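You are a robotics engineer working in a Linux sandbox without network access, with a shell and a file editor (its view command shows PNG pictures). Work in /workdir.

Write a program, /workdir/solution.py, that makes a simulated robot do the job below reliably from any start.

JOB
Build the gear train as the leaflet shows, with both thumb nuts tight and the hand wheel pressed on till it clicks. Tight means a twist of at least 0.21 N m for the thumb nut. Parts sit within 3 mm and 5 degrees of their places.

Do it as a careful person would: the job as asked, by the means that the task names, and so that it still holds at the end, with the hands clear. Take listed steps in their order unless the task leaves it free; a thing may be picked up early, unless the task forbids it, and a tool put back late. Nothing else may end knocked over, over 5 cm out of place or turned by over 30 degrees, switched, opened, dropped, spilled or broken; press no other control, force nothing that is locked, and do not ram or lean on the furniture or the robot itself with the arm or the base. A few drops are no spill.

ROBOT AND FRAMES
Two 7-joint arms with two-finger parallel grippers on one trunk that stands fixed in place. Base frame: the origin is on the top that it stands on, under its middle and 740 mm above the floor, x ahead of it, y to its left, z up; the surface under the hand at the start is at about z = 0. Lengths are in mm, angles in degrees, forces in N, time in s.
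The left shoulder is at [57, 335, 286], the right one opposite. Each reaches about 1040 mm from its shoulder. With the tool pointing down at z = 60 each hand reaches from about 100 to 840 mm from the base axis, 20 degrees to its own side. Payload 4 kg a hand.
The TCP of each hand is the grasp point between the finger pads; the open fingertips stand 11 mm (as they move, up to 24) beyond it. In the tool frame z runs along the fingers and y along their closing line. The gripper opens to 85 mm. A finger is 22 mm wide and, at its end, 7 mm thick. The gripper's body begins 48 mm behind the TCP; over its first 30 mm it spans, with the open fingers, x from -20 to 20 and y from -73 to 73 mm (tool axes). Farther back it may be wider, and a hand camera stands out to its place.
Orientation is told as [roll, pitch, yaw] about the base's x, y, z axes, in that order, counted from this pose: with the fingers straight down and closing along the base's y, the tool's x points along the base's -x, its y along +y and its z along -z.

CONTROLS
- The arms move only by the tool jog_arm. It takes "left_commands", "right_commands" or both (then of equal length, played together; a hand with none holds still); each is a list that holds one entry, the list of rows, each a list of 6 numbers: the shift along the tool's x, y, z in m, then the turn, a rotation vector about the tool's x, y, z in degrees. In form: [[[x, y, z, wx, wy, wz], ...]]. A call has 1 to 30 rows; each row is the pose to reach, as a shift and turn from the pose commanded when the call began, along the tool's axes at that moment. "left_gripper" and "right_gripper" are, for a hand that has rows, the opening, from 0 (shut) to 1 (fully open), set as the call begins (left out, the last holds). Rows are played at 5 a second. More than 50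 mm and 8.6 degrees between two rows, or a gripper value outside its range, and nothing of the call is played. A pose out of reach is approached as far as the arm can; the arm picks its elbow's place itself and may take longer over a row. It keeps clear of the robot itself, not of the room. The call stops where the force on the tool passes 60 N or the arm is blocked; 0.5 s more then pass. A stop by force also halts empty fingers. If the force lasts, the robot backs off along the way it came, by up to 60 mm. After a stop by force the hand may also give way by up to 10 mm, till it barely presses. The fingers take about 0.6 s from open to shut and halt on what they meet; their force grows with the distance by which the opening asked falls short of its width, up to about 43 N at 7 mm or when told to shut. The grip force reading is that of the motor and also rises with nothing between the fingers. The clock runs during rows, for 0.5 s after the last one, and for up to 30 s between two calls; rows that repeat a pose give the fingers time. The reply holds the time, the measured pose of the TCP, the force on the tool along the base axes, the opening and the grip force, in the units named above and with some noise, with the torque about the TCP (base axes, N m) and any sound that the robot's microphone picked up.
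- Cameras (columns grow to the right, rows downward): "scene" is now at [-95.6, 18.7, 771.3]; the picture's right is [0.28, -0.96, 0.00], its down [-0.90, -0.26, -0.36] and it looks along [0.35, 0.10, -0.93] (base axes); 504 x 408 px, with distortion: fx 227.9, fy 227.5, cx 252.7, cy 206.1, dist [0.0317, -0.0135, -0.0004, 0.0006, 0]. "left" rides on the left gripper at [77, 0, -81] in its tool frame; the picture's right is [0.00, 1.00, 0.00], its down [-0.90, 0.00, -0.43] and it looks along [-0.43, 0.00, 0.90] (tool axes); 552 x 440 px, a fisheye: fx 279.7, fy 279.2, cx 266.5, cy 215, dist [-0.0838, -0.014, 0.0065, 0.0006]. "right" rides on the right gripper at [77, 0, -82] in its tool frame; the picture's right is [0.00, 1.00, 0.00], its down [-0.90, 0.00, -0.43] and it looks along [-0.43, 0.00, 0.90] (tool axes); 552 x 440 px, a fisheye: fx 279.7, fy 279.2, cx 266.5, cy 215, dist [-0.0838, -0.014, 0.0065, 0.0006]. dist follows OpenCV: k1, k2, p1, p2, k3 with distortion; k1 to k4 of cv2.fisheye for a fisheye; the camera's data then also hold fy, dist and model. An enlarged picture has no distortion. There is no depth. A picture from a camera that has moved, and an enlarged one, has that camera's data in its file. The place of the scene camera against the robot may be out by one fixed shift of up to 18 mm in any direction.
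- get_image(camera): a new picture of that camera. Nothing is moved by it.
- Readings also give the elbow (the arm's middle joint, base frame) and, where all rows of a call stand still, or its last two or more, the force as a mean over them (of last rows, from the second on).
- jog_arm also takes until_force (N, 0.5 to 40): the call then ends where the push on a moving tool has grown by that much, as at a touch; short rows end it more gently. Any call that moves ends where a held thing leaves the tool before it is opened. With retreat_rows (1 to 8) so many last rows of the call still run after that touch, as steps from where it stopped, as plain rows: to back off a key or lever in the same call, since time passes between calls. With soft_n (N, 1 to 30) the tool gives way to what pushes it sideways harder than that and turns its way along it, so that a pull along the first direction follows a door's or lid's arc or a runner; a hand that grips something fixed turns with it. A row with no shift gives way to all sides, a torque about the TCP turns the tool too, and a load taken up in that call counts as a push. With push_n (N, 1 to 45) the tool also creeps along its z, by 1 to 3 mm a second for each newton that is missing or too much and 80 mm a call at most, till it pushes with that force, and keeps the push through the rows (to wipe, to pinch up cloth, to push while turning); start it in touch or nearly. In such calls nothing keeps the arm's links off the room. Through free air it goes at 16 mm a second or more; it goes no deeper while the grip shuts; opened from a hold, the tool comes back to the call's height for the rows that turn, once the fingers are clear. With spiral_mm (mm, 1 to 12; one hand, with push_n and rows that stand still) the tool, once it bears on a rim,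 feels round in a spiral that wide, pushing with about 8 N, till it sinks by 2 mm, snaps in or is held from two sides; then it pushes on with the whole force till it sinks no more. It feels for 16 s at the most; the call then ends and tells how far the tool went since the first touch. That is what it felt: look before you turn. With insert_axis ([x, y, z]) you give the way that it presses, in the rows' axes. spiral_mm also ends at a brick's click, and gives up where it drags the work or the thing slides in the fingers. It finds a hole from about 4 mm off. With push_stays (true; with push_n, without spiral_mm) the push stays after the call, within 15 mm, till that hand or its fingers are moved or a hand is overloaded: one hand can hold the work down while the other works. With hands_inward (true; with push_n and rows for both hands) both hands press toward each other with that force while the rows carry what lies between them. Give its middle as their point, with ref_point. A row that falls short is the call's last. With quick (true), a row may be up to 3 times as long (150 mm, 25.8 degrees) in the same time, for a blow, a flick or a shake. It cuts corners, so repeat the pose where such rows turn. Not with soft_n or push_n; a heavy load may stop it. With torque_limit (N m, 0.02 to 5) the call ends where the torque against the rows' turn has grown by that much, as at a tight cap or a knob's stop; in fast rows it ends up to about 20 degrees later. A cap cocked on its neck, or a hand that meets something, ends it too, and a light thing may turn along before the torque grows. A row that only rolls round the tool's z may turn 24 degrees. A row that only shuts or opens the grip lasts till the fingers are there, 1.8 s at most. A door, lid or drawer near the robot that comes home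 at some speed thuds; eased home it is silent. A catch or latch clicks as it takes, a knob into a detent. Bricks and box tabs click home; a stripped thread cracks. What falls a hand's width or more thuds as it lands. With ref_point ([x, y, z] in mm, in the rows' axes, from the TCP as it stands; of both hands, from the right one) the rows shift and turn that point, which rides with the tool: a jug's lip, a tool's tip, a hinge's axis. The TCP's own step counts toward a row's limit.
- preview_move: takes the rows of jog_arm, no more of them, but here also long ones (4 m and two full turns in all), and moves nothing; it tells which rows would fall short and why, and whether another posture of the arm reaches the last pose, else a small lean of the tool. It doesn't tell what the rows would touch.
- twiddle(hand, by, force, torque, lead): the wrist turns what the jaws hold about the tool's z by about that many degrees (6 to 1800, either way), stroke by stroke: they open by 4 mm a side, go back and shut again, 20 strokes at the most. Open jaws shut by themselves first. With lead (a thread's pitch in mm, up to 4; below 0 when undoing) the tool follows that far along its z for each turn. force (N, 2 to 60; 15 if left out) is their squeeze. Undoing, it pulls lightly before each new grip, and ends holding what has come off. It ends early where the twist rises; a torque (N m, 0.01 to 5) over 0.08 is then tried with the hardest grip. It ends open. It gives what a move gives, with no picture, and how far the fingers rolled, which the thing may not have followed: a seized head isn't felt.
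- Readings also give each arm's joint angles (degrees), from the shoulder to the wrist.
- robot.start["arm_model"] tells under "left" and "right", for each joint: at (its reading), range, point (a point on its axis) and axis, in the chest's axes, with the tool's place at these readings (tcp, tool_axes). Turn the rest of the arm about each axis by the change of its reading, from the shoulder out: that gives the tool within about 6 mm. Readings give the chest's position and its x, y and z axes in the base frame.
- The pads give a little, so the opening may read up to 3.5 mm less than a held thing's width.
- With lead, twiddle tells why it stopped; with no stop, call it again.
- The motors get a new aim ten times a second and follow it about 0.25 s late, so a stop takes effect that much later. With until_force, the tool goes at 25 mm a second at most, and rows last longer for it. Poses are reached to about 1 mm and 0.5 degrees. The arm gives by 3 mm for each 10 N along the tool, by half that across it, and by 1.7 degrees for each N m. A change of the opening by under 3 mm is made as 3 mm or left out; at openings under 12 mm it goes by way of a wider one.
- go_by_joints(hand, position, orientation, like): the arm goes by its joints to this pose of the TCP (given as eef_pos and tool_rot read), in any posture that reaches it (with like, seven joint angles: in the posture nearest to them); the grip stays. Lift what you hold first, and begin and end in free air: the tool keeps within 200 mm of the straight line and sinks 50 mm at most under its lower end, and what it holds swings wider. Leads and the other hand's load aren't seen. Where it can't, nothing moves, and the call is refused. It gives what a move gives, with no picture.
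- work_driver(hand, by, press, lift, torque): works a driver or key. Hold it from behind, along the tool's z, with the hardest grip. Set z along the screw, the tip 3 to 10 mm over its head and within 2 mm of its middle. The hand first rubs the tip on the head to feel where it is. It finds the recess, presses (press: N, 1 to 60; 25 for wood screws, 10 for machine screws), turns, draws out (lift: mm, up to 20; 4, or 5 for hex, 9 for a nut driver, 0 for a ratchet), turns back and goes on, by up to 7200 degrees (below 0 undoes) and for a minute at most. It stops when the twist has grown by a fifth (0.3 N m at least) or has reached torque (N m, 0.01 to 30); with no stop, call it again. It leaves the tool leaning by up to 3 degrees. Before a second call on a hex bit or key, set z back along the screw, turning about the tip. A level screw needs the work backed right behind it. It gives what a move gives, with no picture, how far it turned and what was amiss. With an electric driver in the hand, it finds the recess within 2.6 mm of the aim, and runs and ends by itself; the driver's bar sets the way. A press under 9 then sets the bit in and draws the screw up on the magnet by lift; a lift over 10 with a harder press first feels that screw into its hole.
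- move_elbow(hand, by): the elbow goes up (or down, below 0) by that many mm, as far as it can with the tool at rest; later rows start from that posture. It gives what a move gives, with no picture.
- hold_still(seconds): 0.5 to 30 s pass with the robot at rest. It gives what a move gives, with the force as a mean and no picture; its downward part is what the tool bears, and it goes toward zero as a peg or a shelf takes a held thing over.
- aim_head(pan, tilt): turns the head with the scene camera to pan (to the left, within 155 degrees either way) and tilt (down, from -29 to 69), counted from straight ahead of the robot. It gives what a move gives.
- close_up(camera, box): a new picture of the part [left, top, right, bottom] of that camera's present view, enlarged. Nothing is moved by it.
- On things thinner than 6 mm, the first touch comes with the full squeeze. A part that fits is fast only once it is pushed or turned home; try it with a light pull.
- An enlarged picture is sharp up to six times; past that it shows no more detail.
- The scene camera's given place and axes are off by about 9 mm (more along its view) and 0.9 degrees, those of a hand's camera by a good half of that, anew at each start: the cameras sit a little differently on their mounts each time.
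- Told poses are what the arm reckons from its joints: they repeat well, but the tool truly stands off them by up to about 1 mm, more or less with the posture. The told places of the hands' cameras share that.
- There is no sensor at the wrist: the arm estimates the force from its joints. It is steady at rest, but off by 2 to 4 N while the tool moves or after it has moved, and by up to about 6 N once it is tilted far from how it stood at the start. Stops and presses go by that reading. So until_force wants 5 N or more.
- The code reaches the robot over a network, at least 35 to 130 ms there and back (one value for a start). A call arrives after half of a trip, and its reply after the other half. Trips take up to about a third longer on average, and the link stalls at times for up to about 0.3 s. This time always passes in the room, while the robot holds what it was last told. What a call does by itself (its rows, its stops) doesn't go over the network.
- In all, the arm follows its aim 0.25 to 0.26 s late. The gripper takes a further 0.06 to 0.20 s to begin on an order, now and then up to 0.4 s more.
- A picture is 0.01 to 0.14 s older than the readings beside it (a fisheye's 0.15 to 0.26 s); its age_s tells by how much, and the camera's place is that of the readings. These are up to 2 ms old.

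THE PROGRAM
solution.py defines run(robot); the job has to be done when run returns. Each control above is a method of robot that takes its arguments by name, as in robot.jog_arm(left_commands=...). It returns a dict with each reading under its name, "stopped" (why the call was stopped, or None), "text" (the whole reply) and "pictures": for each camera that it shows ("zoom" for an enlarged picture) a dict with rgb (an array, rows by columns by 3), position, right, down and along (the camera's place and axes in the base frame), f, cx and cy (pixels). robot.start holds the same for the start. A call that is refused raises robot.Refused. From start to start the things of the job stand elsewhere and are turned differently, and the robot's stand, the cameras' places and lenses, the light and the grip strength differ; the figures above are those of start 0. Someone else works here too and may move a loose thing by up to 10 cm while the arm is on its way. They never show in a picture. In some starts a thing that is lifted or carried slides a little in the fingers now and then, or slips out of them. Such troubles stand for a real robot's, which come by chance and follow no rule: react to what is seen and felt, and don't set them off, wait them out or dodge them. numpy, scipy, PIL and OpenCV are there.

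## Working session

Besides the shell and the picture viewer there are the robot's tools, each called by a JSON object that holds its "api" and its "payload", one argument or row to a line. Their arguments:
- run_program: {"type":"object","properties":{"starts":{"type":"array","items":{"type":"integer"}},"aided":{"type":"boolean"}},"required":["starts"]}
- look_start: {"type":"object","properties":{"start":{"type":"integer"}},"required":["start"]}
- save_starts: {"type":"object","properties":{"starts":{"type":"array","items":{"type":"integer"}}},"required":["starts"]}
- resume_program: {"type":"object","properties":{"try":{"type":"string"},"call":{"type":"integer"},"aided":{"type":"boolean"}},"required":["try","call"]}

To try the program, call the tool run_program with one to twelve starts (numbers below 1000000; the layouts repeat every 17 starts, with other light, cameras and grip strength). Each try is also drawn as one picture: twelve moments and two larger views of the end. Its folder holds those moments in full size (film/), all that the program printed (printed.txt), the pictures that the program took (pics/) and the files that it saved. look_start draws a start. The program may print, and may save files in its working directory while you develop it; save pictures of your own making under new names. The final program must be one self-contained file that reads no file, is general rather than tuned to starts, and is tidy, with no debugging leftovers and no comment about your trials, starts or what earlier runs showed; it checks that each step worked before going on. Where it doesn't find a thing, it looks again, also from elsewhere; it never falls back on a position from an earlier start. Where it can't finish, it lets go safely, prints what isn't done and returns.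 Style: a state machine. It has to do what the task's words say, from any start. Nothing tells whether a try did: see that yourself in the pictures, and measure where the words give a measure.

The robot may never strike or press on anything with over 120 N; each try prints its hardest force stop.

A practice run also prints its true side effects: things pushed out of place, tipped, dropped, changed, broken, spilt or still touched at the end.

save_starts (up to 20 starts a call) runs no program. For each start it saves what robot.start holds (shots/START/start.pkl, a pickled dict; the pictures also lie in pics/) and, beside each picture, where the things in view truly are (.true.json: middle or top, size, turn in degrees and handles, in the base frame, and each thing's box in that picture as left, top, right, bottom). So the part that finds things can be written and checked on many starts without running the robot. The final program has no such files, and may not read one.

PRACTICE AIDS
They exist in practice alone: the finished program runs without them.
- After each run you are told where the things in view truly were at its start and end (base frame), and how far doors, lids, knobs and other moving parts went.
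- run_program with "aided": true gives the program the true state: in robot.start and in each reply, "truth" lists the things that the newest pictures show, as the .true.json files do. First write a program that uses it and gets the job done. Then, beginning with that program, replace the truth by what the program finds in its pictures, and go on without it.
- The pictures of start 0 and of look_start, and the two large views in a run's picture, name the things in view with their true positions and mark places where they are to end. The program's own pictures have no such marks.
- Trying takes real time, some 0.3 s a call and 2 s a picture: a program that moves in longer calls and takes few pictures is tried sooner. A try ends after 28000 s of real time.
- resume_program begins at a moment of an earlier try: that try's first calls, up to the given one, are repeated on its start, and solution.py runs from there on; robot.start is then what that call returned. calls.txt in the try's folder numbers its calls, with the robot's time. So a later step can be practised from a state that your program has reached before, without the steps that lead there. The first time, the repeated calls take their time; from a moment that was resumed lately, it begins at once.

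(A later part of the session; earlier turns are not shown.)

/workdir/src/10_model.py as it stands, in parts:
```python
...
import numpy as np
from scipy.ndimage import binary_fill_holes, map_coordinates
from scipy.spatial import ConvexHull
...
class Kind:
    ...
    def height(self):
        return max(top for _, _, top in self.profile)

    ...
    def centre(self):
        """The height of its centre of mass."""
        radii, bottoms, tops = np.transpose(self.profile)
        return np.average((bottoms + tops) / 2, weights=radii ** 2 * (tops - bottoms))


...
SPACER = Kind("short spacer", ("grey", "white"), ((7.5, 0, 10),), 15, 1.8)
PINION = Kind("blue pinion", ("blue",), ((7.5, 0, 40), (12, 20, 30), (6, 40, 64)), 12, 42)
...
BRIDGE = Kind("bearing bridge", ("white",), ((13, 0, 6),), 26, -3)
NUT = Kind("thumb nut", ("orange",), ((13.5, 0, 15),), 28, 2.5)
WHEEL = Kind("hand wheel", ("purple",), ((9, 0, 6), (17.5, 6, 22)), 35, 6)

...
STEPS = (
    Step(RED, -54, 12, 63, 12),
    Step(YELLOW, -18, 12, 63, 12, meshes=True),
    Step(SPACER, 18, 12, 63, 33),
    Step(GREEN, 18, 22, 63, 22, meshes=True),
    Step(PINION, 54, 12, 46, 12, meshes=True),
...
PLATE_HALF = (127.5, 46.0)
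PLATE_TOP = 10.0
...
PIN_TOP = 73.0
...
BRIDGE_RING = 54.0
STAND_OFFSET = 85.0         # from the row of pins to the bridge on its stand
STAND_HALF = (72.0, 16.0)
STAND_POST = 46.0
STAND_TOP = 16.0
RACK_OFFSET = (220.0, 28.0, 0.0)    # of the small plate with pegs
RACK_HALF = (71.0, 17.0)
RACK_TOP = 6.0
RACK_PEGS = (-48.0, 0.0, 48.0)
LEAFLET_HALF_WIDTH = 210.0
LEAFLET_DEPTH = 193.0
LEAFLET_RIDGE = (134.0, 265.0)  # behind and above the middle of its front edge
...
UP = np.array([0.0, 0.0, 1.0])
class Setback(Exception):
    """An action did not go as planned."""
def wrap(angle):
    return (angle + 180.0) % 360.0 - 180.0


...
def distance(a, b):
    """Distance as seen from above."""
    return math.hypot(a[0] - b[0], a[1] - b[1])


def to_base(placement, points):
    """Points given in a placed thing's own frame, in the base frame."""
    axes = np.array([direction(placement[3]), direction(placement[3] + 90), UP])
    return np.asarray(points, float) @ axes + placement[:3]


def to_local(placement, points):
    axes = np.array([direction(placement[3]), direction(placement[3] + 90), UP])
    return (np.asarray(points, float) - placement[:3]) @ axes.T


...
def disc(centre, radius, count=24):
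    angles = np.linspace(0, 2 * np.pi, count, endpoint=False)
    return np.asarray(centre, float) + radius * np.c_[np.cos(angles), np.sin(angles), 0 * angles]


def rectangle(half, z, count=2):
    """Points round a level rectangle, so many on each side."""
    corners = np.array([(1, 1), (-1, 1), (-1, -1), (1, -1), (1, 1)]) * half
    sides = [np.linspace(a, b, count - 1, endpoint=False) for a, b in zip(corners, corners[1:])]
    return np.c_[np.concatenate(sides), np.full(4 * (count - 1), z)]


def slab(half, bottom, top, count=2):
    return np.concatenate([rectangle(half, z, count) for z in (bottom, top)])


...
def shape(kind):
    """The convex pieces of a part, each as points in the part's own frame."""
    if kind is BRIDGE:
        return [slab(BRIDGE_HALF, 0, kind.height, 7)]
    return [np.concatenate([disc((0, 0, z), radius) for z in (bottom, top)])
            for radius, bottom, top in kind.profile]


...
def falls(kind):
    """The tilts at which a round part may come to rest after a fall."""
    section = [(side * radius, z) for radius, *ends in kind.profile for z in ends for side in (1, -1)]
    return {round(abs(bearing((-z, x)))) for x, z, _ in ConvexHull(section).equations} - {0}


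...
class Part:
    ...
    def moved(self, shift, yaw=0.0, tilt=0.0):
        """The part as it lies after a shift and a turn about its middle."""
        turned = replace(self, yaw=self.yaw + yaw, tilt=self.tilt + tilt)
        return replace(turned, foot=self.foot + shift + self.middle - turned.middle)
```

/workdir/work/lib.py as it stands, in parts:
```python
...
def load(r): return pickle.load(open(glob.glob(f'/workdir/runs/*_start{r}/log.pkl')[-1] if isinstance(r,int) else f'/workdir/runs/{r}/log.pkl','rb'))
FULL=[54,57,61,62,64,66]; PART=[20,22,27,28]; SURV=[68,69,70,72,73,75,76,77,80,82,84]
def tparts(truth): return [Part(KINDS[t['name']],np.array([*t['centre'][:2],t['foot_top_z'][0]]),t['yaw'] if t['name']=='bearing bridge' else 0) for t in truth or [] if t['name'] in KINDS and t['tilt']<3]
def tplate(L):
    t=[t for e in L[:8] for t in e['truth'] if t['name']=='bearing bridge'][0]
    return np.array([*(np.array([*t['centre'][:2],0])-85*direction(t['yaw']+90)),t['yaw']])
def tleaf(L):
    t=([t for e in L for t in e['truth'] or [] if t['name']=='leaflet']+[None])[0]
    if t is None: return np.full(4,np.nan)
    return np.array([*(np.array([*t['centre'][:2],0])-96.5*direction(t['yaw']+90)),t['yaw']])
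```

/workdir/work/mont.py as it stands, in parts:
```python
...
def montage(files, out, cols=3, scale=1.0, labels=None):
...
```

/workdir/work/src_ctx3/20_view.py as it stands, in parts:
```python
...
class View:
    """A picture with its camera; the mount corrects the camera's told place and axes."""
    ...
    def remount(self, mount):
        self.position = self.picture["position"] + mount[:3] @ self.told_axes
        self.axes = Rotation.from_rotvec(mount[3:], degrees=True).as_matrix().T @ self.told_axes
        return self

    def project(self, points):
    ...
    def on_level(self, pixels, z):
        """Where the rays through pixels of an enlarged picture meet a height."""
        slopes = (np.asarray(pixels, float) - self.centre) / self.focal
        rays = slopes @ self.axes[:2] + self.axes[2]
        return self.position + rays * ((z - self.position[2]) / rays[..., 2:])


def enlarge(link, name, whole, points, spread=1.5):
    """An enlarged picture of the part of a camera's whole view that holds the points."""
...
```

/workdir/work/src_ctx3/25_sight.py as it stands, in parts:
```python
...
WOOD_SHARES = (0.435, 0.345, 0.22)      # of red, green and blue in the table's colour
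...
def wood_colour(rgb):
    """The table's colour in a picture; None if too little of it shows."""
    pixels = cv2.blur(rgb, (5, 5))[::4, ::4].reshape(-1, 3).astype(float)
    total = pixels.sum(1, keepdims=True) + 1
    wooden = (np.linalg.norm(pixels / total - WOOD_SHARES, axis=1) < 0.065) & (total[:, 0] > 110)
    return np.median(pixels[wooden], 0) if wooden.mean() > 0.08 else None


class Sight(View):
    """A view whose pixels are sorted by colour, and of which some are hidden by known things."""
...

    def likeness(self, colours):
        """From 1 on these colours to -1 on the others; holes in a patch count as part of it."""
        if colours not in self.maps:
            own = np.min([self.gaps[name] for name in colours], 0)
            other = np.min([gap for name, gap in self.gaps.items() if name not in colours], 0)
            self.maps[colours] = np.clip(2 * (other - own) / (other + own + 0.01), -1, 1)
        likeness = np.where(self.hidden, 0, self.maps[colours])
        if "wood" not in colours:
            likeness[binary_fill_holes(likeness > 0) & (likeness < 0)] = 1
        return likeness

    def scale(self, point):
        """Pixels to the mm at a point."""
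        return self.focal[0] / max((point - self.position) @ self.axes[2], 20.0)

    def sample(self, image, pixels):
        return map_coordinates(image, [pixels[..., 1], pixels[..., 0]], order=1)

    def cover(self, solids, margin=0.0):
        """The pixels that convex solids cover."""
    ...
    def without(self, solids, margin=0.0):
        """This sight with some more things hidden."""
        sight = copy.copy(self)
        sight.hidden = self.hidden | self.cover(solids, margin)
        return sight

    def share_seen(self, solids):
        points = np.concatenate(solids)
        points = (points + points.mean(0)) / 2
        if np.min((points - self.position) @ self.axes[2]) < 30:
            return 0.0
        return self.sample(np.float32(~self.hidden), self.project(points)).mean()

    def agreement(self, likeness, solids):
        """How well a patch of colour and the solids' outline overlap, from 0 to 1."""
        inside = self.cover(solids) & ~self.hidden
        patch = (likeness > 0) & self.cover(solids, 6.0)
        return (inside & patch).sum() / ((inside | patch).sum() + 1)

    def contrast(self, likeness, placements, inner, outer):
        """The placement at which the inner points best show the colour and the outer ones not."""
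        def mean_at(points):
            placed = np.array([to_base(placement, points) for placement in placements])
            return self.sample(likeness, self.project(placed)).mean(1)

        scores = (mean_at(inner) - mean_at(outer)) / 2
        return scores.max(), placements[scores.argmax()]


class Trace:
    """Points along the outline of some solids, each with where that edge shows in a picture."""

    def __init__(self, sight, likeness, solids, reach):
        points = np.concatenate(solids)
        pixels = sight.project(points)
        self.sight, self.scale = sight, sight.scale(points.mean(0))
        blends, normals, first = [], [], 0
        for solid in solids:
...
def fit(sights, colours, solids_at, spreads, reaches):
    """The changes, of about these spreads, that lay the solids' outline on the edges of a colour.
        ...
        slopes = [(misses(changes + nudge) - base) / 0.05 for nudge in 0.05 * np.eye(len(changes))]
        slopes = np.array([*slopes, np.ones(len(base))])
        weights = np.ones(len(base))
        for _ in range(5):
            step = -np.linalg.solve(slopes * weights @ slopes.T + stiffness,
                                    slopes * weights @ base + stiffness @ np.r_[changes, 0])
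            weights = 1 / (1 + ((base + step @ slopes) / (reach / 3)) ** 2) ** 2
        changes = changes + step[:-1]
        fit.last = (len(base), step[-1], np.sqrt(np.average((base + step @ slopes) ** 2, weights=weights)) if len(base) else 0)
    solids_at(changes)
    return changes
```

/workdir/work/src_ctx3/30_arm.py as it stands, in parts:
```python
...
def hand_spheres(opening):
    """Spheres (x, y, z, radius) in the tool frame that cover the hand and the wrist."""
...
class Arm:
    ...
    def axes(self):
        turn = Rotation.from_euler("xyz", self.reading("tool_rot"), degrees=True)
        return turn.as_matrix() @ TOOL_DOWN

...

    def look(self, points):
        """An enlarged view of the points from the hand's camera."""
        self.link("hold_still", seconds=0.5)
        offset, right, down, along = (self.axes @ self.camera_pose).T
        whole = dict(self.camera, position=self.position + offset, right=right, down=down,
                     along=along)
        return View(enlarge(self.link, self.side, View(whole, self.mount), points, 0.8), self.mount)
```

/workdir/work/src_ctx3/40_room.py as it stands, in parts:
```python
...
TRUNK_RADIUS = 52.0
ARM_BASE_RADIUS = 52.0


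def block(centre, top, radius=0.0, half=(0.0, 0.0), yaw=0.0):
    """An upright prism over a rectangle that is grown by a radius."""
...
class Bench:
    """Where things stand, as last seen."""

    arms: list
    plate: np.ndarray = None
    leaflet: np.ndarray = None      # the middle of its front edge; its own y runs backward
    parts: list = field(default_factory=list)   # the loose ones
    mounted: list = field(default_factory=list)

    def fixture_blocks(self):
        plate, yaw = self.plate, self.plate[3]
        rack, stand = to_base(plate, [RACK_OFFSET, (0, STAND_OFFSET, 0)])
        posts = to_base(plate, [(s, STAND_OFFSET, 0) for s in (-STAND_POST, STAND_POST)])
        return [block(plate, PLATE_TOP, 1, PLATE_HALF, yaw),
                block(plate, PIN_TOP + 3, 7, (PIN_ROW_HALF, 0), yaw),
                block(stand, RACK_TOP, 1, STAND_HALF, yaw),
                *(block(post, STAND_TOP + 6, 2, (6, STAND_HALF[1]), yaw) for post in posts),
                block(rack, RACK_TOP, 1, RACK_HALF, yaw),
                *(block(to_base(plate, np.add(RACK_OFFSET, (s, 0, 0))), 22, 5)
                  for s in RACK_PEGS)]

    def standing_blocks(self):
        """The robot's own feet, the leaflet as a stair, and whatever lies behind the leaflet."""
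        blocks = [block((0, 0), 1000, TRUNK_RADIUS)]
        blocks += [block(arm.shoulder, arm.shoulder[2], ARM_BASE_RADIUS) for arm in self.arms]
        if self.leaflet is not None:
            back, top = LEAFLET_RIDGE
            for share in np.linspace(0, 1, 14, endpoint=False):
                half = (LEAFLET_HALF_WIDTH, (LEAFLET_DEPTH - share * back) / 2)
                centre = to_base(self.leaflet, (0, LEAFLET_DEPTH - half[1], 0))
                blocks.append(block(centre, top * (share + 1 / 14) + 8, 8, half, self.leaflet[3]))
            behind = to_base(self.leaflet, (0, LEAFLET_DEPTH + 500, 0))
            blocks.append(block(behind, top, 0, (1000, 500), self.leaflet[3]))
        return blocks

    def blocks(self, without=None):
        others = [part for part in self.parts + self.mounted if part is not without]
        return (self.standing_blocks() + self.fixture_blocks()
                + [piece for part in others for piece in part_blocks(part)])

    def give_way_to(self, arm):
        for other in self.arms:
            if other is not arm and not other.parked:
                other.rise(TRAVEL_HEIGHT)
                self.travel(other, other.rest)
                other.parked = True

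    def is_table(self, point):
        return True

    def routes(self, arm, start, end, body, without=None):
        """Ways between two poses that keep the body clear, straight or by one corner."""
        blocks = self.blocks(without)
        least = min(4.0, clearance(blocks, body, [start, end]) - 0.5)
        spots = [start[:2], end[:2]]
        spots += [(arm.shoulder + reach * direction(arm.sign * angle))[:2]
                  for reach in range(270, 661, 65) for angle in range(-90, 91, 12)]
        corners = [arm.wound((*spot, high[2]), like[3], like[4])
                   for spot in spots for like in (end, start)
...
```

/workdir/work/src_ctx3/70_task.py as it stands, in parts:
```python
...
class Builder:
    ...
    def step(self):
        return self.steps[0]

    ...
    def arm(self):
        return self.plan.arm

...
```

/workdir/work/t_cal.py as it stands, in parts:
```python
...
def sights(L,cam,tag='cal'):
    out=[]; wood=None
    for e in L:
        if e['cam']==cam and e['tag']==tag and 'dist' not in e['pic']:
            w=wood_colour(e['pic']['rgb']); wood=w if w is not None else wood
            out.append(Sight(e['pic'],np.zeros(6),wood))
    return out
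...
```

View /workdir/work/m.png

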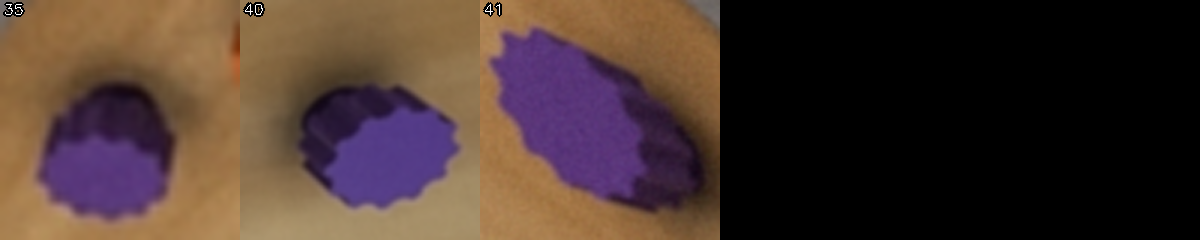

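```bash
cd /workdir; python3 - <<'E'
s=open('src/10_model.py').read()
s=s.replace("((9, 0, 6), (17.5, 6, 22))","((12, 0, 8), (17.5, 8, 22))")
s=s.replace('''def rectangle(half''','''def cylinder(centre, radius, bottom, top):
    return np.concatenate([disc((*centre[:2], z), radius) for z in (bottom, top)])


def grid(xs, ys, z=0.0):
    return np.array([(x, y, z) for x in xs for y in ys], float)


def rectangle(half''')
s=s.replace('''    return [np.concatenate([disc((0, 0, z), radius) for z in (bottom, top)])
            for radius, bottom, top in kind.profile]
''','''    return [cylinder((0, 0), *section) for section in kind.profile]
''')
open('src/10_model.py','w').write(s)

s=open('src/25_sight.py').read()
a=s.index('    def contrast('); b=s.index('class Trace:')
s=s[:a]+'''    def match(self, pattern, places, yaws):
        """The placement at which a pattern best shows, and how well, from -1 to 1.

        The pattern pairs colours with the points of a thing that should show them.
        """
        scores = np.zeros((len(yaws), len(places)))
        for colours, points in pattern:
            likeness = self.likeness(colours)
            for row, yaw in zip(scores, yaws):
                placed = places[:, None] + to_base((0, 0, 0, yaw), points)
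                row += self.sample(likeness, self.project(placed)).mean(1) / len(pattern)
        turn, place = np.unravel_index(scores.argmax(), scores.shape)
        return np.array([*places[place], yaws[turn]]), scores.max()

    def patches(self, colours, z):
        """The middle pixel of each patch of these colours, and its area in square mm at a height."""
        _, _, boxes, middles = cv2.connectedComponentsWithStats(np.uint8(self.likeness(colours) > 0))
        return [(pixel, box[cv2.CC_STAT_AREA] / self.scale(self.on_level(pixel, z)) ** 2)
                for box, pixel in zip(boxes[1:], middles[1:]) if box[cv2.CC_STAT_AREA] > 20]


'''+s[b:]
s=s.replace('''        fit.last = (len(base), step[-1], np.sqrt(np.average((base + step @ slopes) ** 2, weights=weights)) if len(base) else 0)
''','')
a=s.index('    def likeness('); b=s.index('    def scale(')
s=s[:a]+'''    def likeness(self, colours):
        """From 1 on these colours to -1 on the others; small holes count as part of a patch."""
        if colours not in self.maps:
            own = np.min([self.gaps[name] for name in colours], 0)
            other = np.min([gap for name, gap in self.gaps.items() if name not in colours], 0)
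            likeness = np.clip(2 * (other - own) / (other + own + 0.01), -1, 1)
            if "wood" not in colours:
                _, labels, boxes, _ = cv2.connectedComponentsWithStats(np.uint8(likeness <= 0))
                likeness[(boxes[:, cv2.CC_STAT_AREA] < likeness.size / 50)[labels] & (labels > 0)] = 1
            self.maps[colours] = likeness
        return np.where(self.hidden, 0, self.maps[colours])

'''+s[b:]
a=s.index('    def agreement('); b=s.index('    def match(')
s=s[:a]+'''    def agreement(self, colours, solids):
        """How well a patch of colour and the solids' outline overlap, from 0 to 1."""
        inside = self.cover(solids) & ~self.hidden
        patch = (self.likeness(colours) > 0) & self.cover(solids, 8.0)
        return (inside & patch).sum() / ((inside | patch).sum() + 1)

'''+s[b:]
open('src/25_sight.py','w').write(s)
s=open('src/10_model.py').read()
s=s.replace("from scipy.ndimage import binary_fill_holes, map_coordinates","from scipy.ndimage import map_coordinates")
open('src/10_model.py','w').write(s)
E
cat > src/60_eyes.py <<'E'
# ---------------------------------------------------------------------------- finding things

GOOD_MATCH = 0.75           # of an outline with a patch, from which a part is plainly seen
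FAIR_MATCH = 0.5
HEAD_TILT = 66.0
TILES = grid((90, 440), (-390, 0, 390))     # the middles of the head camera's enlarged pictures
TILE_HALF = (210.0, 230.0)
DARK = ("grey", "black")
NOT_WHITE = ("wood", *DARK)
PLATE_PATTERN = (
    (DARK, grid(range(-115, 116, 23), (-35, 0, 35), PLATE_TOP)),
    (("wood",), rectangle(np.add(PLATE_HALF, 12), 0, 8)),
    (("white", "blue"), grid(range(-100, 101, 20), [STAND_OFFSET], STAND_TOP + 6)))
BRIDGE_PATTERN = (      # about the middle of its ring
    (("blue",), disc((0, 0, 0), 8.5, 12)),
    (("white",), grid(range(-160, 55, 12), (-8, 8))),
    (NOT_WHITE, grid(range(-160, 55, 12), (-19, 19))))
LEAFLET_FACE = np.array([(side * LEAFLET_HALF_WIDTH, *(share * np.array(LEAFLET_RIDGE)))
                         for side in (-1, 1) for share in (0, 1)])
BALL = np.array([way / np.linalg.norm(way) for way in itertools.product((-1, 0, 1), repeat=3)
                 if any(way)])


def rated(sights, part):
    quality = np.mean([sight.agreement(part.kind.colours, part.solids) for sight in sights])
    return replace(part, quality=quality)


def refined(sights, part, freely=False):
    """The part laid onto its outline; freely, also in its height and its tilt."""
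    def changed(changes):
        return part.moved(changes[:3], *changes[3:])

    turns = part.fallen or part.kind is BRIDGE
    spreads = np.array([10, 10, 8 * freely, 15 * turns, 8 * turns * freely]) + 0.01
    changes = fit(sights, part.kind.colours, lambda changes: changed(changes).solids, spreads,
                  (10, 6, 3, 3))
    return rated(sights, changed(changes))


def lies(kind):
    """The ways in which a round part may lie on a level of height 0, upright first."""
    for tilt, yaw in [(0, 0), *itertools.product(falls(kind), range(0, 360, 20))]:
        part = Part(kind, np.zeros(3), yaw, tilt)
        yield part.moved(-part.middle * (1, 1, 0) - part.bottom * UP)


def likeliest(sights, parts, freely=False):
    """Of the ways that a part may lie, the one that best explains the sights."""
    upright = refined(sights, parts[0], freely)
    if upright.quality > GOOD_MATCH + 0.07 and not freely:
        return upright
    fallen = sorted((rated(sights, part) for part in parts[1:]), key=lambda part: -part.quality)
    best = max((refined(sights, part, freely) for part in fallen[:3]), key=lambda part: part.quality)
    return best if best.quality > upright.quality + 0.06 else upright


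class Eyes:
    """Finds things in the cameras' pictures, and keeps the bench up to date."""

    def __init__(self, link, bench):
        self.link, self.bench = link, bench
        self.mount = np.zeros(6)    # of the head's camera
        self.whole = None
        self.woods = {name: wood_colour(picture["rgb"])
                      for name, picture in link.robot.start["pictures"].items()}

    def sight(self, camera, picture, mount):
        """A picture sorted by colour, against the table's colour in it or in the one before."""
        woods = (wood_colour(picture["rgb"]), self.woods[camera], 400 * np.array(WOOD_SHARES))
        self.woods[camera] = next(wood for wood in woods if wood is not None)
        return Sight(picture, mount, self.woods[camera])

    def head_sight(self, points):
        return self.sight("scene", enlarge(self.link, "scene", self.whole, points), self.mount)

    def hand_sight(self, arm, points):
        sight = self.sight(arm.side, arm.picture(points), arm.mount)
        return sight.without([(radius * BALL + centre) @ arm.axes.T + arm.position
                              for *centre, radius in hand_spheres(arm.opening)[:-8]], 1.5)

    # ------------------------------------------------------------------ the fixed things

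    def turn_head(self, pan):
        self.link("aim_head", pan=pan, tilt=HEAD_TILT)
        self.link("hold_still", seconds=0.5)
        picture = self.link("get_image", camera="scene")["pictures"]["scene"]
        self.whole = self.sight("scene", picture, self.mount)

    def find_plate(self):
        rough, _ = self.whole.match(PLATE_PATTERN, grid(range(60, 650, 12), range(-500, 501, 12)),
                                    range(0, 360, 9))
        sight = self.head_sight(to_base(rough, rectangle((170, 130), 0, 5)))
        places = rough[:3] + grid(range(-24, 25, 3), range(-24, 25, 3))
        plate, score = sight.match(PLATE_PATTERN, places, rough[3] + np.arange(-10, 11))
        if score < 0.4:
            raise Setback("the base plate is not to be seen")
        self.bench.plate = self.register([sight], plate, (0.01, 0.01), 10)[1]

    def find_leaflet(self):
        """It stands behind the plate, facing the same way."""
        inner = np.array([(x, *(share * np.array(LEAFLET_RIDGE)))
                          for x in np.linspace(-200, 200, 15) for share in (0.02, 0.3, 0.6, 0.97)])
        outer = np.concatenate([inner[:4] - (25, 0, 0), inner[-4:] + (25, 0, 0), inner[::4] - (0, 20, 5)])
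        plate = self.bench.plate
        places = to_base(plate, grid(range(-250, 251, 6), range(110, 400, 6)))
        leaflet, score = self.whole.match(((("white",), inner), (NOT_WHITE, outer)), places,
                                          plate[3] + np.arange(-12, 13, 2))
        if score < 0.3:
            raise Setback("the leaflet is not to be seen")
        sight = self.head_sight(to_base(leaflet, LEAFLET_FACE * 1.15 - (0, 30, 0)))

        def placement(changes):
            return leaflet + np.insert(changes, 2, 0)

        self.bench.leaflet = placement(fit([sight], ("white",), lambda changes: [
            to_base(placement(changes), LEAFLET_FACE)], (15, 15, 3), (20, 10, 5)))

    @staticmethod
    def register(sights, plate, camera_spreads, plate_spread):
        """The camera's mount and the plate's placement that best explain sights of the plate."""
        def placement(changes):
            return plate + np.insert(changes[6:], 2, 0)

        def outline(changes):
            for sight in sights:
                sight.remount(changes[:6])
            return [to_base(placement(changes), slab(PLATE_HALF, 4, PLATE_TOP, 9))]

        spreads = [*np.repeat(camera_spreads, 3), plate_spread, plate_spread, plate_spread / 5]
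        changes = fit(sights, DARK, outline, spreads, (12, 8, 4, 2, 1.5, 1))
        return changes[:6], placement(changes)
E
```

```text
(no output)
```

```bash
cd /workdir; python3 - <<'E'
s=open('src/60_eyes.py').read()
a=s.index('class Eyes:')
s=s[:a]+'''def register(sights, plate, mount, spreads):
    """The camera's mount and the plate's placement that best explain sights of the plate.

    The spreads are those of the camera's place, of its axes and of the plate's place.
    """
    def placement(changes):
        return plate + np.insert(changes[6:], 2, 0)

    def outline(changes):
        for sight in sights:
            sight.remount(mount + changes[:6])
        return [to_base(placement(changes), slab(PLATE_HALF, 4, PLATE_TOP, 9))]

    spreads = np.repeat(spreads, 3) * np.r_[np.ones(8), 0.2] + 0.001
    changes = fit(sights, DARK, outline, spreads, (18, 12, 8, 4, 2, 1.5, 1))
    return mount + changes[:6], placement(changes)


def plate_near(sight, rough):
    places = rough[:3] + grid(range(-36, 37, 3), range(-36, 37, 3))
    plate, score = sight.match(PLATE_PATTERN, places, rough[3] + np.arange(-9, 10, 1.5))
    if score < 0.3:
        raise Setback("the base plate is not to be seen")
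    return plate


class Eyes:
    """Finds things in the cameras' pictures, and keeps the bench up to date."""

    def __init__(self, link, bench):
        self.link, self.bench = link, bench
        self.mount = np.zeros(6)    # of the head's camera
        self.whole = None           # its whole view
        self.woods = {name: wood_colour(picture["rgb"])
                      for name, picture in link.robot.start["pictures"].items()}

    def sight(self, camera, picture, mount):
        """A picture sorted by colour, against the table's colour in it or in the one before."""
        woods = (wood_colour(picture["rgb"]), self.woods[camera], 400 * np.array(WOOD_SHARES))
        self.woods[camera] = next(wood for wood in woods if wood is not None)
        return Sight(picture, mount, self.woods[camera])

    def head_sight(self, points):
        return self.sight("scene", enlarge(self.link, "scene", self.whole, points), self.mount)

    def hand_sight(self, arm, points):
        fingers = [(radius * BALL + centre) @ arm.axes.T + arm.position
                   for *centre, radius in hand_spheres(arm.opening) if centre[2] > -80]
        return self.sight(arm.side, arm.picture(points), arm.mount).without(fingers, 1.5)

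    # ------------------------------------------------------------------ the fixed things

    def survey(self, pan):
        self.link("aim_head", pan=pan, tilt=HEAD_TILT)
        self.link("hold_still", seconds=0.5)
        self.mount = np.zeros(6)
        self.whole = self.sight("scene", self.link("get_image", camera="scene")["pictures"]["scene"],
                                self.mount)
        rough, _ = self.whole.match(PLATE_PATTERN, grid(range(60, 650, 12), range(-500, 501, 12)),
                                    range(0, 360, 9))
        sight = self.head_sight(to_base(rough, ROUND_PLATE))
        _, plate = register([sight], plate_near(sight, rough), self.mount, (0, 0, 10))
        self.bench.plate, self.bench.leaflet = plate, self.find_leaflet(plate)

    def find_leaflet(self, plate):
        """It stands behind the plate and faces the same way."""
        places = to_base(plate, grid(range(-252, 253, 6), range(110, 400, 6)))
        rough, score = self.whole.match(LEAFLET_PATTERN, places, plate[3] + np.arange(-12, 13, 2))
        if score < 0.3:
            raise Setback("the leaflet is not to be seen")

        def placement(changes):
            return rough + np.insert(changes, 2, 0)

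        sight = self.head_sight(to_base(rough, LEAFLET_FACE * 1.15 - (0, 30, 0)))
        return placement(fit([sight], ("white",),
                             lambda changes: [to_base(placement(changes), LEAFLET_FACE)],
                             (15, 15, 3), (20, 10, 5)))

    def calibrate(self, arm, sights):
        """Finds both the plate and how the camera sits on the hand, from sights all round it."""
        if len(sights) < 3:
            raise Setback(f"the {arm.side} hand cannot look round the base plate")
        rough = np.mean([plate_near(sight, self.bench.plate) for sight in sights], 0)
        arm.mount, arm.plate = register(sights, rough, arm.mount, (4, 0.7, 10))

    def anchor(self, plate):
        """Corrects the head's camera by the plate as the hands have found it."""
        sight = self.head_sight(to_base(self.bench.plate, ROUND_PLATE))
        shift = sight.told_axes @ (plate - self.bench.plate)[:3]
        self.mount, _ = register([sight], plate, self.mount + np.r_[shift, 0, 0, 0], (10, 0.9, 0))
        self.whole.remount(self.mount)
        self.bench.plate, self.bench.leaflet = plate, self.find_leaflet(plate)

    # ------------------------------------------------------------------ the loose parts

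    def look_round(self):
        self.bench.tiles = [self.head_sight(middle + rectangle(TILE_HALF, 0)) for middle in TILES]
        for tile in self.bench.tiles:
            self.update(tile)

    def focus(self, sight, kind, but=None):
        """The sight without the known things that could hide a part or be taken for one."""
        bench = self.bench
        others = [solid for part in bench.parts + bench.mounted if part is not but
                  for solid in part.solids]
        sight = sight.without(others, 2.0).without(bench.scenery(), 5.0)
        return sight.without(bench.fixtures(), 2.0) if kind is SPACER else sight

    def update(self, sight):
        """Follows the known parts, forgets those that are gone and takes in new ones."""
        parts = self.bench.parts
        for index, part in reversed(list(enumerate(parts))):
            own = self.focus(sight, part.kind, but=part)
            if own.share_seen(part.solids) > 0.75:
                parts[index] = refined([own], part)
                if parts[index].quality < min(GOOD_MATCH, part.quality) - 0.1:
                    del parts[index]
        for kind in self.bench.wanted():
            own = self.focus(sight, kind)
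            found = self.find_bridges(own) if kind is BRIDGE else self.find_round(own, kind)
            parts += [part for part in found if part.quality > FAIR_MATCH
                      and own.share_seen(part.solids) > 0.55 and self.bench.holds(part.foot)]

    def find_round(self, sight, kind):
        for pixel, area in sight.patches(kind.colours, kind.centre):
            if not 0.3 < area / (2 * kind.radius * max(kind.height, 2 * kind.radius)) < 2.2:
                continue
            floor = self.bench.floor(sight.on_level(pixel, kind.centre))
            part = likeliest([sight], [
                part.moved(sight.on_level(pixel, floor + part.middle[2]) - part.middle)
                for part in lies(kind)])
            yield replace(part, doubtful=part.fallen or floor > RACK_TOP)

    def find_bridges(self, sight):
        """The bridge is known by its blue ring."""
        top = STAND_TOP + BRIDGE.height
        for pixel, area in sight.patches(("blue",), top):
            if 120 < area < 700:
                ring, score = sight.match(BRIDGE_PATTERN, sight.on_level([pixel], top),
                                          range(0, 360, 2))
                if score > 0.4:
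                    foot = to_base(ring, (-BRIDGE_RING, 0, -BRIDGE.height))
                    part = refined([sight], Part(BRIDGE, foot, ring[3]))
                    stand = to_base(self.bench.plate, (0, STAND_OFFSET, 0))
                    yield replace(part, doubtful=distance(part.foot, stand) > 15)
'''
s=s.replace('''LEAFLET_FACE = np.array([(side * LEAFLET_HALF_WIDTH, *(share * np.array(LEAFLET_RIDGE)))
                         for side in (-1, 1) for share in (0, 1)])
''','''ROUND_PLATE = rectangle((165, 100), PLATE_TOP, 5) + (0, 28, 0)
LEAFLET_SLOPE = np.array([(1, 0, 0), (0, *LEAFLET_RIDGE), (0, 0, 0)])
LEAFLET_FACE = grid((-LEAFLET_HALF_WIDTH, LEAFLET_HALF_WIDTH), (0, 1)) @ LEAFLET_SLOPE
LEAFLET_PATTERN = (
    (("white",), grid(range(-200, 201, 25), (0.02, 0.3, 0.6, 0.97)) @ LEAFLET_SLOPE),
    (NOT_WHITE, np.concatenate([grid((-225, 225), np.linspace(0, 1, 6)) @ LEAFLET_SLOPE,
                                grid(range(-200, 201, 40), [-15])])))
''')
open('src/60_eyes.py','w').write(s)

s=open('src/30_arm.py').read()
s=s.replace('''    def look(self, points):
        """An enlarged view of the points from the hand's camera."""''','''    def picture(self, points):
        """An enlarged picture of the points from the hand's camera."""''')
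s=s.replace("return View(enlarge(self.link, self.side, View(whole, self.mount), points, 0.8), self.mount)","return enlarge(self.link, self.side, View(whole, self.mount), points, 0.8)")
open('src/30_arm.py','w').write(s)

s=open('src/40_room.py').read()
s=s.replace('''    mounted: list = field(default_factory=list)
''','''    mounted: list = field(default_factory=list)
    tiles: list = field(default_factory=list)   # the head's last sights of the table

    def wanted(self):
        """The kinds of the parts that are still to be mounted."""
        return list(dict.fromkeys(step.kind for step in STEPS[len(self.mounted):]))

    def nearest(self, kind, point):
        parts = [part for part in self.parts if part.kind is kind]
        return min(parts, key=lambda part: distance(part.middle, point), default=None)

    def holds(self, point):
        """Whether a point lies in the work area, which ends at the leaflet."""
        return distance(point, self.plate) < 600 and to_local(self.leaflet, point)[1] < 110

    def floor(self, point):
        """The height of the flat thing under a point."""
        local = to_local(self.plate, point)
        for middle, half, top in FLATS:
            if np.all(np.abs(local - middle)[:2] < half):
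                return top
        return 0.0

    def is_table(self, point):
        """Whether the head has seen bare table all round a point."""
        points = np.concatenate([disc(point, radius) for radius in (8, 18, 28)])
        return any(tile.sample(tile.likeness(("wood",)), tile.project(points)).min() > 0
                   for tile in self.tiles)

    def fixtures(self):
        """The plate, the stand and the rack with their pins, as convex solids."""
        solids = [slab(half, 0, top) + middle for middle, half, top in FLATS]
        solids += [cylinder((step.station, 0), 5, 0, PIN_TOP) for step in STEPS[:7]]
        solids += [slab((6, STAND_HALF[1]), 0, STAND_TOP + 6) + (s, STAND_OFFSET, 0)
                   for s in (-STAND_POST, STAND_POST)]
        solids += [cylinder((s, 0), 4, 0, 20) + RACK_OFFSET for s in RACK_PEGS]
        return [to_base(self.plate, solid) for solid in solids]

    def scenery(self):
        """The leaflet and the robot's feet, as convex solids."""
        tent = np.concatenate([LEAFLET_FACE, LEAFLET_FACE * (1, 0, 0) + (0, LEAFLET_DEPTH, 0)])
        return [to_base(self.leaflet, tent), cylinder((0, 0), TRUNK_RADIUS - 5, 0, 60),
                *(cylinder(arm.shoulder, ARM_BASE_RADIUS - 5, 0, 150) for arm in self.arms)]
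''')
s=s.replace('''    def is_table(self, point):
        return True

''','')
s=s.replace('''ARM_BASE_RADIUS = 52.0
''','''ARM_BASE_RADIUS = 52.0
FLATS = (((0, 0, 0), PLATE_HALF, PLATE_TOP), ((0, STAND_OFFSET, 0), STAND_HALF, RACK_TOP),
         (RACK_OFFSET, RACK_HALF, RACK_TOP))
''')
open('src/40_room.py','w').write(s)
E
cat > work/fake.py <<'E'
from lib import *
import time
class FArm:
    def __init__(s,side): s.side=side; s.sign=1 if side=='left' else -1; s.mount=np.zeros(6); s.plate=None; s.shoulder=np.array([57,335*s.sign,286.]); s.e=None
    def reading(s,n): return s.e['read'][f'{s.side}_{n}']
    position=Arm.position; axes=Arm.axes; opening=Arm.opening
    def picture(s,points): return s.e['pic']
class FLink:
    def __init__(s,L):
        s.L=L; s.queue=[]
        class R: pass
        s.robot=R(); s.robot.start={'pictures':{c:[e for e in L if e['cam']==c and e['tag'] in('survey','cal')][0]['pic'] for c in('scene','left','right')}}
    def __call__(s,control,**k):
        if control=='get_image': return {'pictures':{'scene':s.L[0]['pic']}}
        if control=='close_up': return {'pictures':{'zoom':s.queue.pop(0)['pic']}}
def setup(r,cache=True):
    L=load(r); arms=[FArm('left'),FArm('right')]; b=Bench(arms); link=FLink(L); ey=Eyes(link,b)
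    tag=lambda t:[e for e in L if e['tag']==t]
    f=f'/workdir/work/cache_{r}.pkl'
    def hs(e):
        a=arms[e['cam']=='right']; a.e=e; return ey.hand_sight(a,None)
    if cache and os.path.exists(f):
        arms[0].mount,arms[0].plate,arms[1].mount,arms[1].plate,ey.mount,b.plate,b.leaflet=pickle.load(open(f,'rb')); ey.whole=View(L[0]['pic'],ey.mount)
        return L,b,ey,link,hs
    link.queue=tag('plate')+tag('leaflet'); ey.survey(0); b.first=(b.plate.copy(),b.leaflet.copy())
    for a in arms: ey.calibrate(a,[hs(e) for e in tag('cal') if e['cam']==a.side])
    link.queue=tag('plate')+tag('leaflet'); ey.anchor((arms[0].plate+arms[1].plate)/2)
    pickle.dump((arms[0].mount,arms[0].plate,arms[1].mount,arms[1].plate,ey.mount,b.plate,b.leaflet),open(f,'wb'))
    return L,b,ey,link,hs
def compare(parts,truth):
    out=[]; T=tparts(truth); used=set()
    for t in T:
        c=[p for p in parts if p.kind is t.kind and distance(p.foot,t.foot)<30]
        if not c: out.append('MISS '+t.kind.name+str(t.foot)); continue
        p=min(c,key=lambda p:distance(p.foot,t.foot)); used.add(id(p))
        out.append(f"{t.kind.name[:3] if t.kind is not PINION else 'pin'} {distance(p.foot,t.foot):.0f}/{p.quality*100:.0f}"+(f'T{p.tilt:.0f}' if p.tilt>1 else '')+('?' if p.doubtful else ''))
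    out+=[f'FALSE {p.kind.name}{p.foot.round(0)} {p.quality:.2f} T{p.tilt:.0f}' for p in parts if id(p) not in used]
    return ' '.join(out)
E
cat > work/t_fix.py <<'E'
from fake import *
for r in FULL+SURV:
    t0=time.time()
    try: L,b,ey,link,hs=setup(r,False)
    except Setback as e: print(r,e); continue
    pl=tplate(L); lf=tleaf(L); d=lambda a,b:np.array([*(a-b)[:2],wrap(a[3]-b[3])]).round(1)
    print(r,'first',d(b.first[0],pl),d(b.first[1],lf),'L',d(b.arms[0].plate,pl),'R',d(b.arms[1].plate,pl),'leaf',d(b.leaflet,lf),'mount',ey.mount.round(1),round(time.time()-t0))
E
cd work; python3 t_fix.py
```

```text
54 first [-2.9 -9.4  1. ] [15.  -5.9  2.4] L [-0.7  0.1  0. ] R [-0.6  0.5  0.2] leaf [16.2  1.5  1.1] mount [-6.2 -1.8  2.4 -0.2 -0.2  0.8] 4
57 first [ 3.1 10.3  0.6] [10.1 13.2  1.9] L [-0.5 -0.6 -0. ] R [-0.1 -0.9 -0. ] leaf [13.9  5.3  0.7] mount [  1.3   7.3 -11.6   0.4   0.5   0.5] 4
61 first [ -7.1 -17.2  -0.9] [-11.4 -29.2  -0.8] L [-0.3 -0.1 -0.4] R [-0.3 -0.5  0.6] leaf [11.2 -4.5 -1.1] mount [-10.3  -6.3  -6.4   0.1  -0.4  -0.9] 4
62 first [-8.2 -3.9 -0. ] [-5.8  0.8 -0.1] L [-0.4  0.1 -0.2] R [-0.3 -0.6 -0.4] leaf [ 8.2 -3.  -1.7] mount [  4.2  -3.6 -14.8   0.2  -0.5   0.4] 4
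64 first [ 8.4 -1.1  0.7] [21.2 -7.8  1.1] L [-1.6 -0.1 -0.5] R [-0.  -1.1 -0.1] leaf [ 4.9 -2.6 -1.3] mount [-5.2  7.6  2.9 -0.2  0.2  1. ] 4
66 first [-12.3 -12.3  -0.1] [ -2.8 -17.6   0.2] L [-0.4 -0.1 -0.2] R [-1.  -0.5 -0.5] leaf [10.4 -7.4 -0.8] mount [-9.  -8.3 -3.2  0.1 -0.2  0.2] 3
68 first [ 5.1 -5.9 -0.3] [-22.5   9.   -5.6] L [-0.8  0.  -0.4] R [-0.3 -0.1  0.3] leaf [-26.3  15.   -5.3] mount [-6.3  2.7 -1.8 -0.1  0.  -0.2] 4
69 first [-5.4 10.   0.3] [10.7  3.6 -0.3] L [-0.2 -0.1 -0.5] R [-1.5 -0.2 -0.1] leaf [10.9 -7.7 -0.4] mount [ 5.6 -6.   7.8 -0.2  0.2  0.6] 4
70 first [14.2  0.4  0.3] [26.1 -5.7  0. ] L [0.2 1.3 0.5] R [ 1.1  0.7 -0.3] leaf [12.  -5.8 -0.2] mount [-0.9 10.7 -6.1 -0.1  0.   0.2] 4
72 first [-19.1   8.7   0.1] [-14.2   8.5   1.2] L [-0.8 -0.6  0.5] R [-0.7 -0.9 -0.4] leaf [9.6 4.  1.4] mount [  2.1 -12.6  -7.2   0.3   0.3  -0.1] 3
73 first [ 8.7 -4.5 -0.1] [22.1  2.8 -0.5] L [-0.5  0.3 -0.3] R [-0.4  0.2 -0. ] leaf [14.   6.9 -0.1] mount [-6.   5.1 -1.  -0.2  0.1  0.1] 3
75 first [-11.5  10.2   0.1] [-8.2 13.6  0.4] L [-0.5 -0.8  0.2] R [-0.  -1.7  0.7] leaf [ 8.9 -2.5 -0.8] mount [18.1 -6.3 -9.6  0.3 -0.4 -0.3] 4
76 first [ 9.3 11.2 -0.3] [ 5.4  3.2 -0.9] L [-1.  -0.2 -0.4] R [-0.4 -0.4  0. ] leaf [ -1.2 -10.2  -0.7] mount [ 12.    7.1 -11.3  -0.1   0.   -0.1] 4
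77 first [11.3 -2.6  0.3] [ 23.7 -10.4   1.4] L [0.7 0.1 0.3] R [ 0.3  0.1 -0.1] leaf [12.2 -5.  -0.6] mount [-4.5  7.7  5.  -0.2  0.1  0.2] 4
80 first [ -6.4 -18.8  -1.1] [ -1.  -22.5  -1.8] L [-0.5 -0.5 -0.1] R [-0.2 -0.4  0.3] leaf [12.7 -5.9 -0.4] mount [-10.3  -5.2  -7.9   0.2  -0.5  -1.1] 4
82 first [-10.5   0.2   0.1] [-5.   3.5 -0.2] L [-1.  -0.5  0.2] R [ 0.6 -0.2  0.7] leaf [11.1 -2.1 -0.8] mount [ 6.  -7.4 -8.1  0.2 -0.3 -0.3] 4
84 first [ -2.5 -14.4  -0. ] [  4.3 -14.8  -1.4] L [-0.3  0.6 -0.4] R [-0.5  0.4 -0.1] leaf [ 7.9 -3.1 -1.8] mount [-10.6   1.3  -9.5   0.2  -0.2   0.2] 4
```

```bash
cd /workdir/work; cat > t_leaf.py <<'E'
from fake import *
ims=[]
for r in [68,54,76,64,61,72]:
    L,b,ey,link,hs=setup(r); e=[e for e in L if e['tag']=='leaflet'][0]
    s=ey.sight('scene',e['pic'],ey.mount); im=e['pic']['rgb'][...,::-1].copy()
    m=s.likeness(('white',))>0; im[m]=im[m]*.6+np.array([100,0,0])
    for pl,c in((b.leaflet,(0,0,255)),(tleaf(L),(0,200,0))):
        cv2.polylines(im,[np.int32(s.project(to_base(pl,LEAFLET_FACE[[0,1,3,2]])))],True,c,1)
    ims.append(im)
montage(ims,'m.png',3,0.85,['']*6)
E
python3 t_leaf.py
```

```text
(no output)
```

View /workdir/work/m.png

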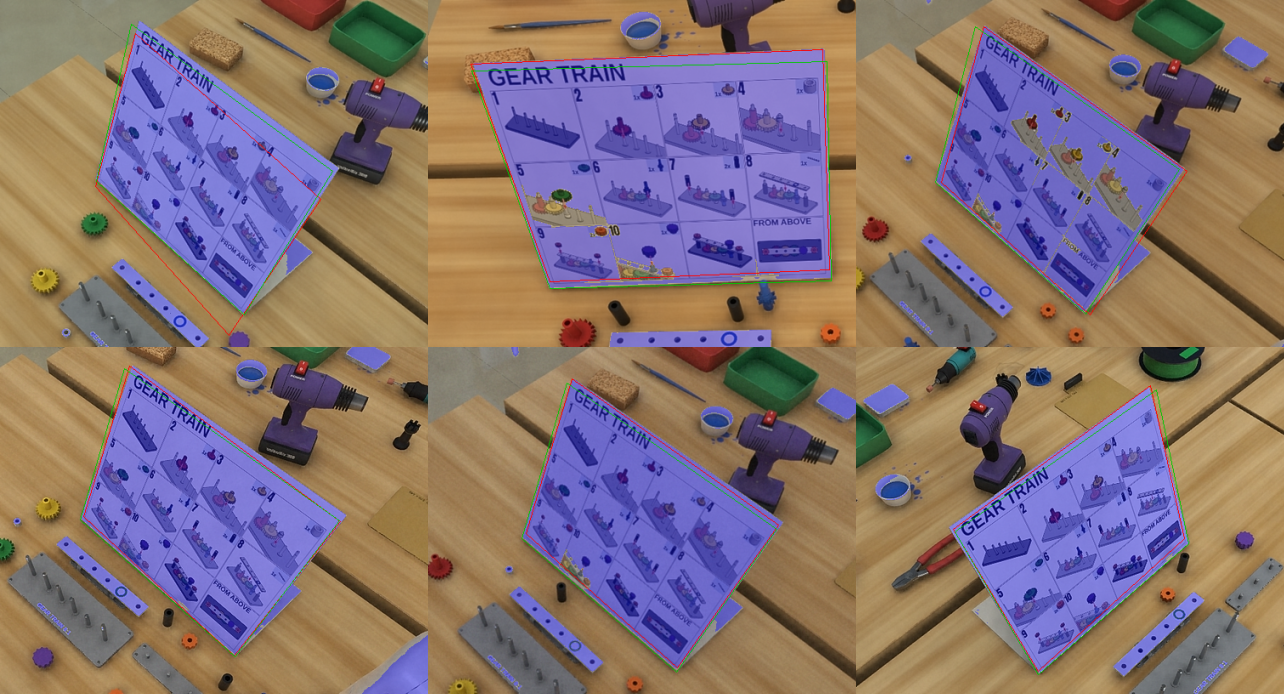

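```bash
cd /workdir/work; cat > t_leaf2.py <<'E'
from fake import *
R=[]
for r in FULL+SURV:
    L,b,ey,link,hs=setup(r); e=[e for e in L if e['tag']=='leaflet'][0]
    s=ey.sight('scene',e['pic'],ey.mount); lf=tleaf(L)
    def at(c):
        F=np.array([(sg*(210+c[5]),*p) for sg in(-1,1) for p in((0,0),(134+c[3],265+c[4]))])
        return [to_base(lf+(c[0],c[1],0,c[2]),F)]
    c=fit([s],('white',),at,(15,15,3,15,15,5),(20,10,5,3)); R.append([*to_local(lf,lf[:3]+(c[0],c[1],0))[:2],*c[2:]])
R=np.array(R); print(np.median(R,0),R.std(0))
E
python3 t_leaf2.py
```

```text
[-3.69  3.07 -0.09 16.29 -4.9   1.33] [3.45 1.17 0.44 1.25 2.17 0.8 ]
```

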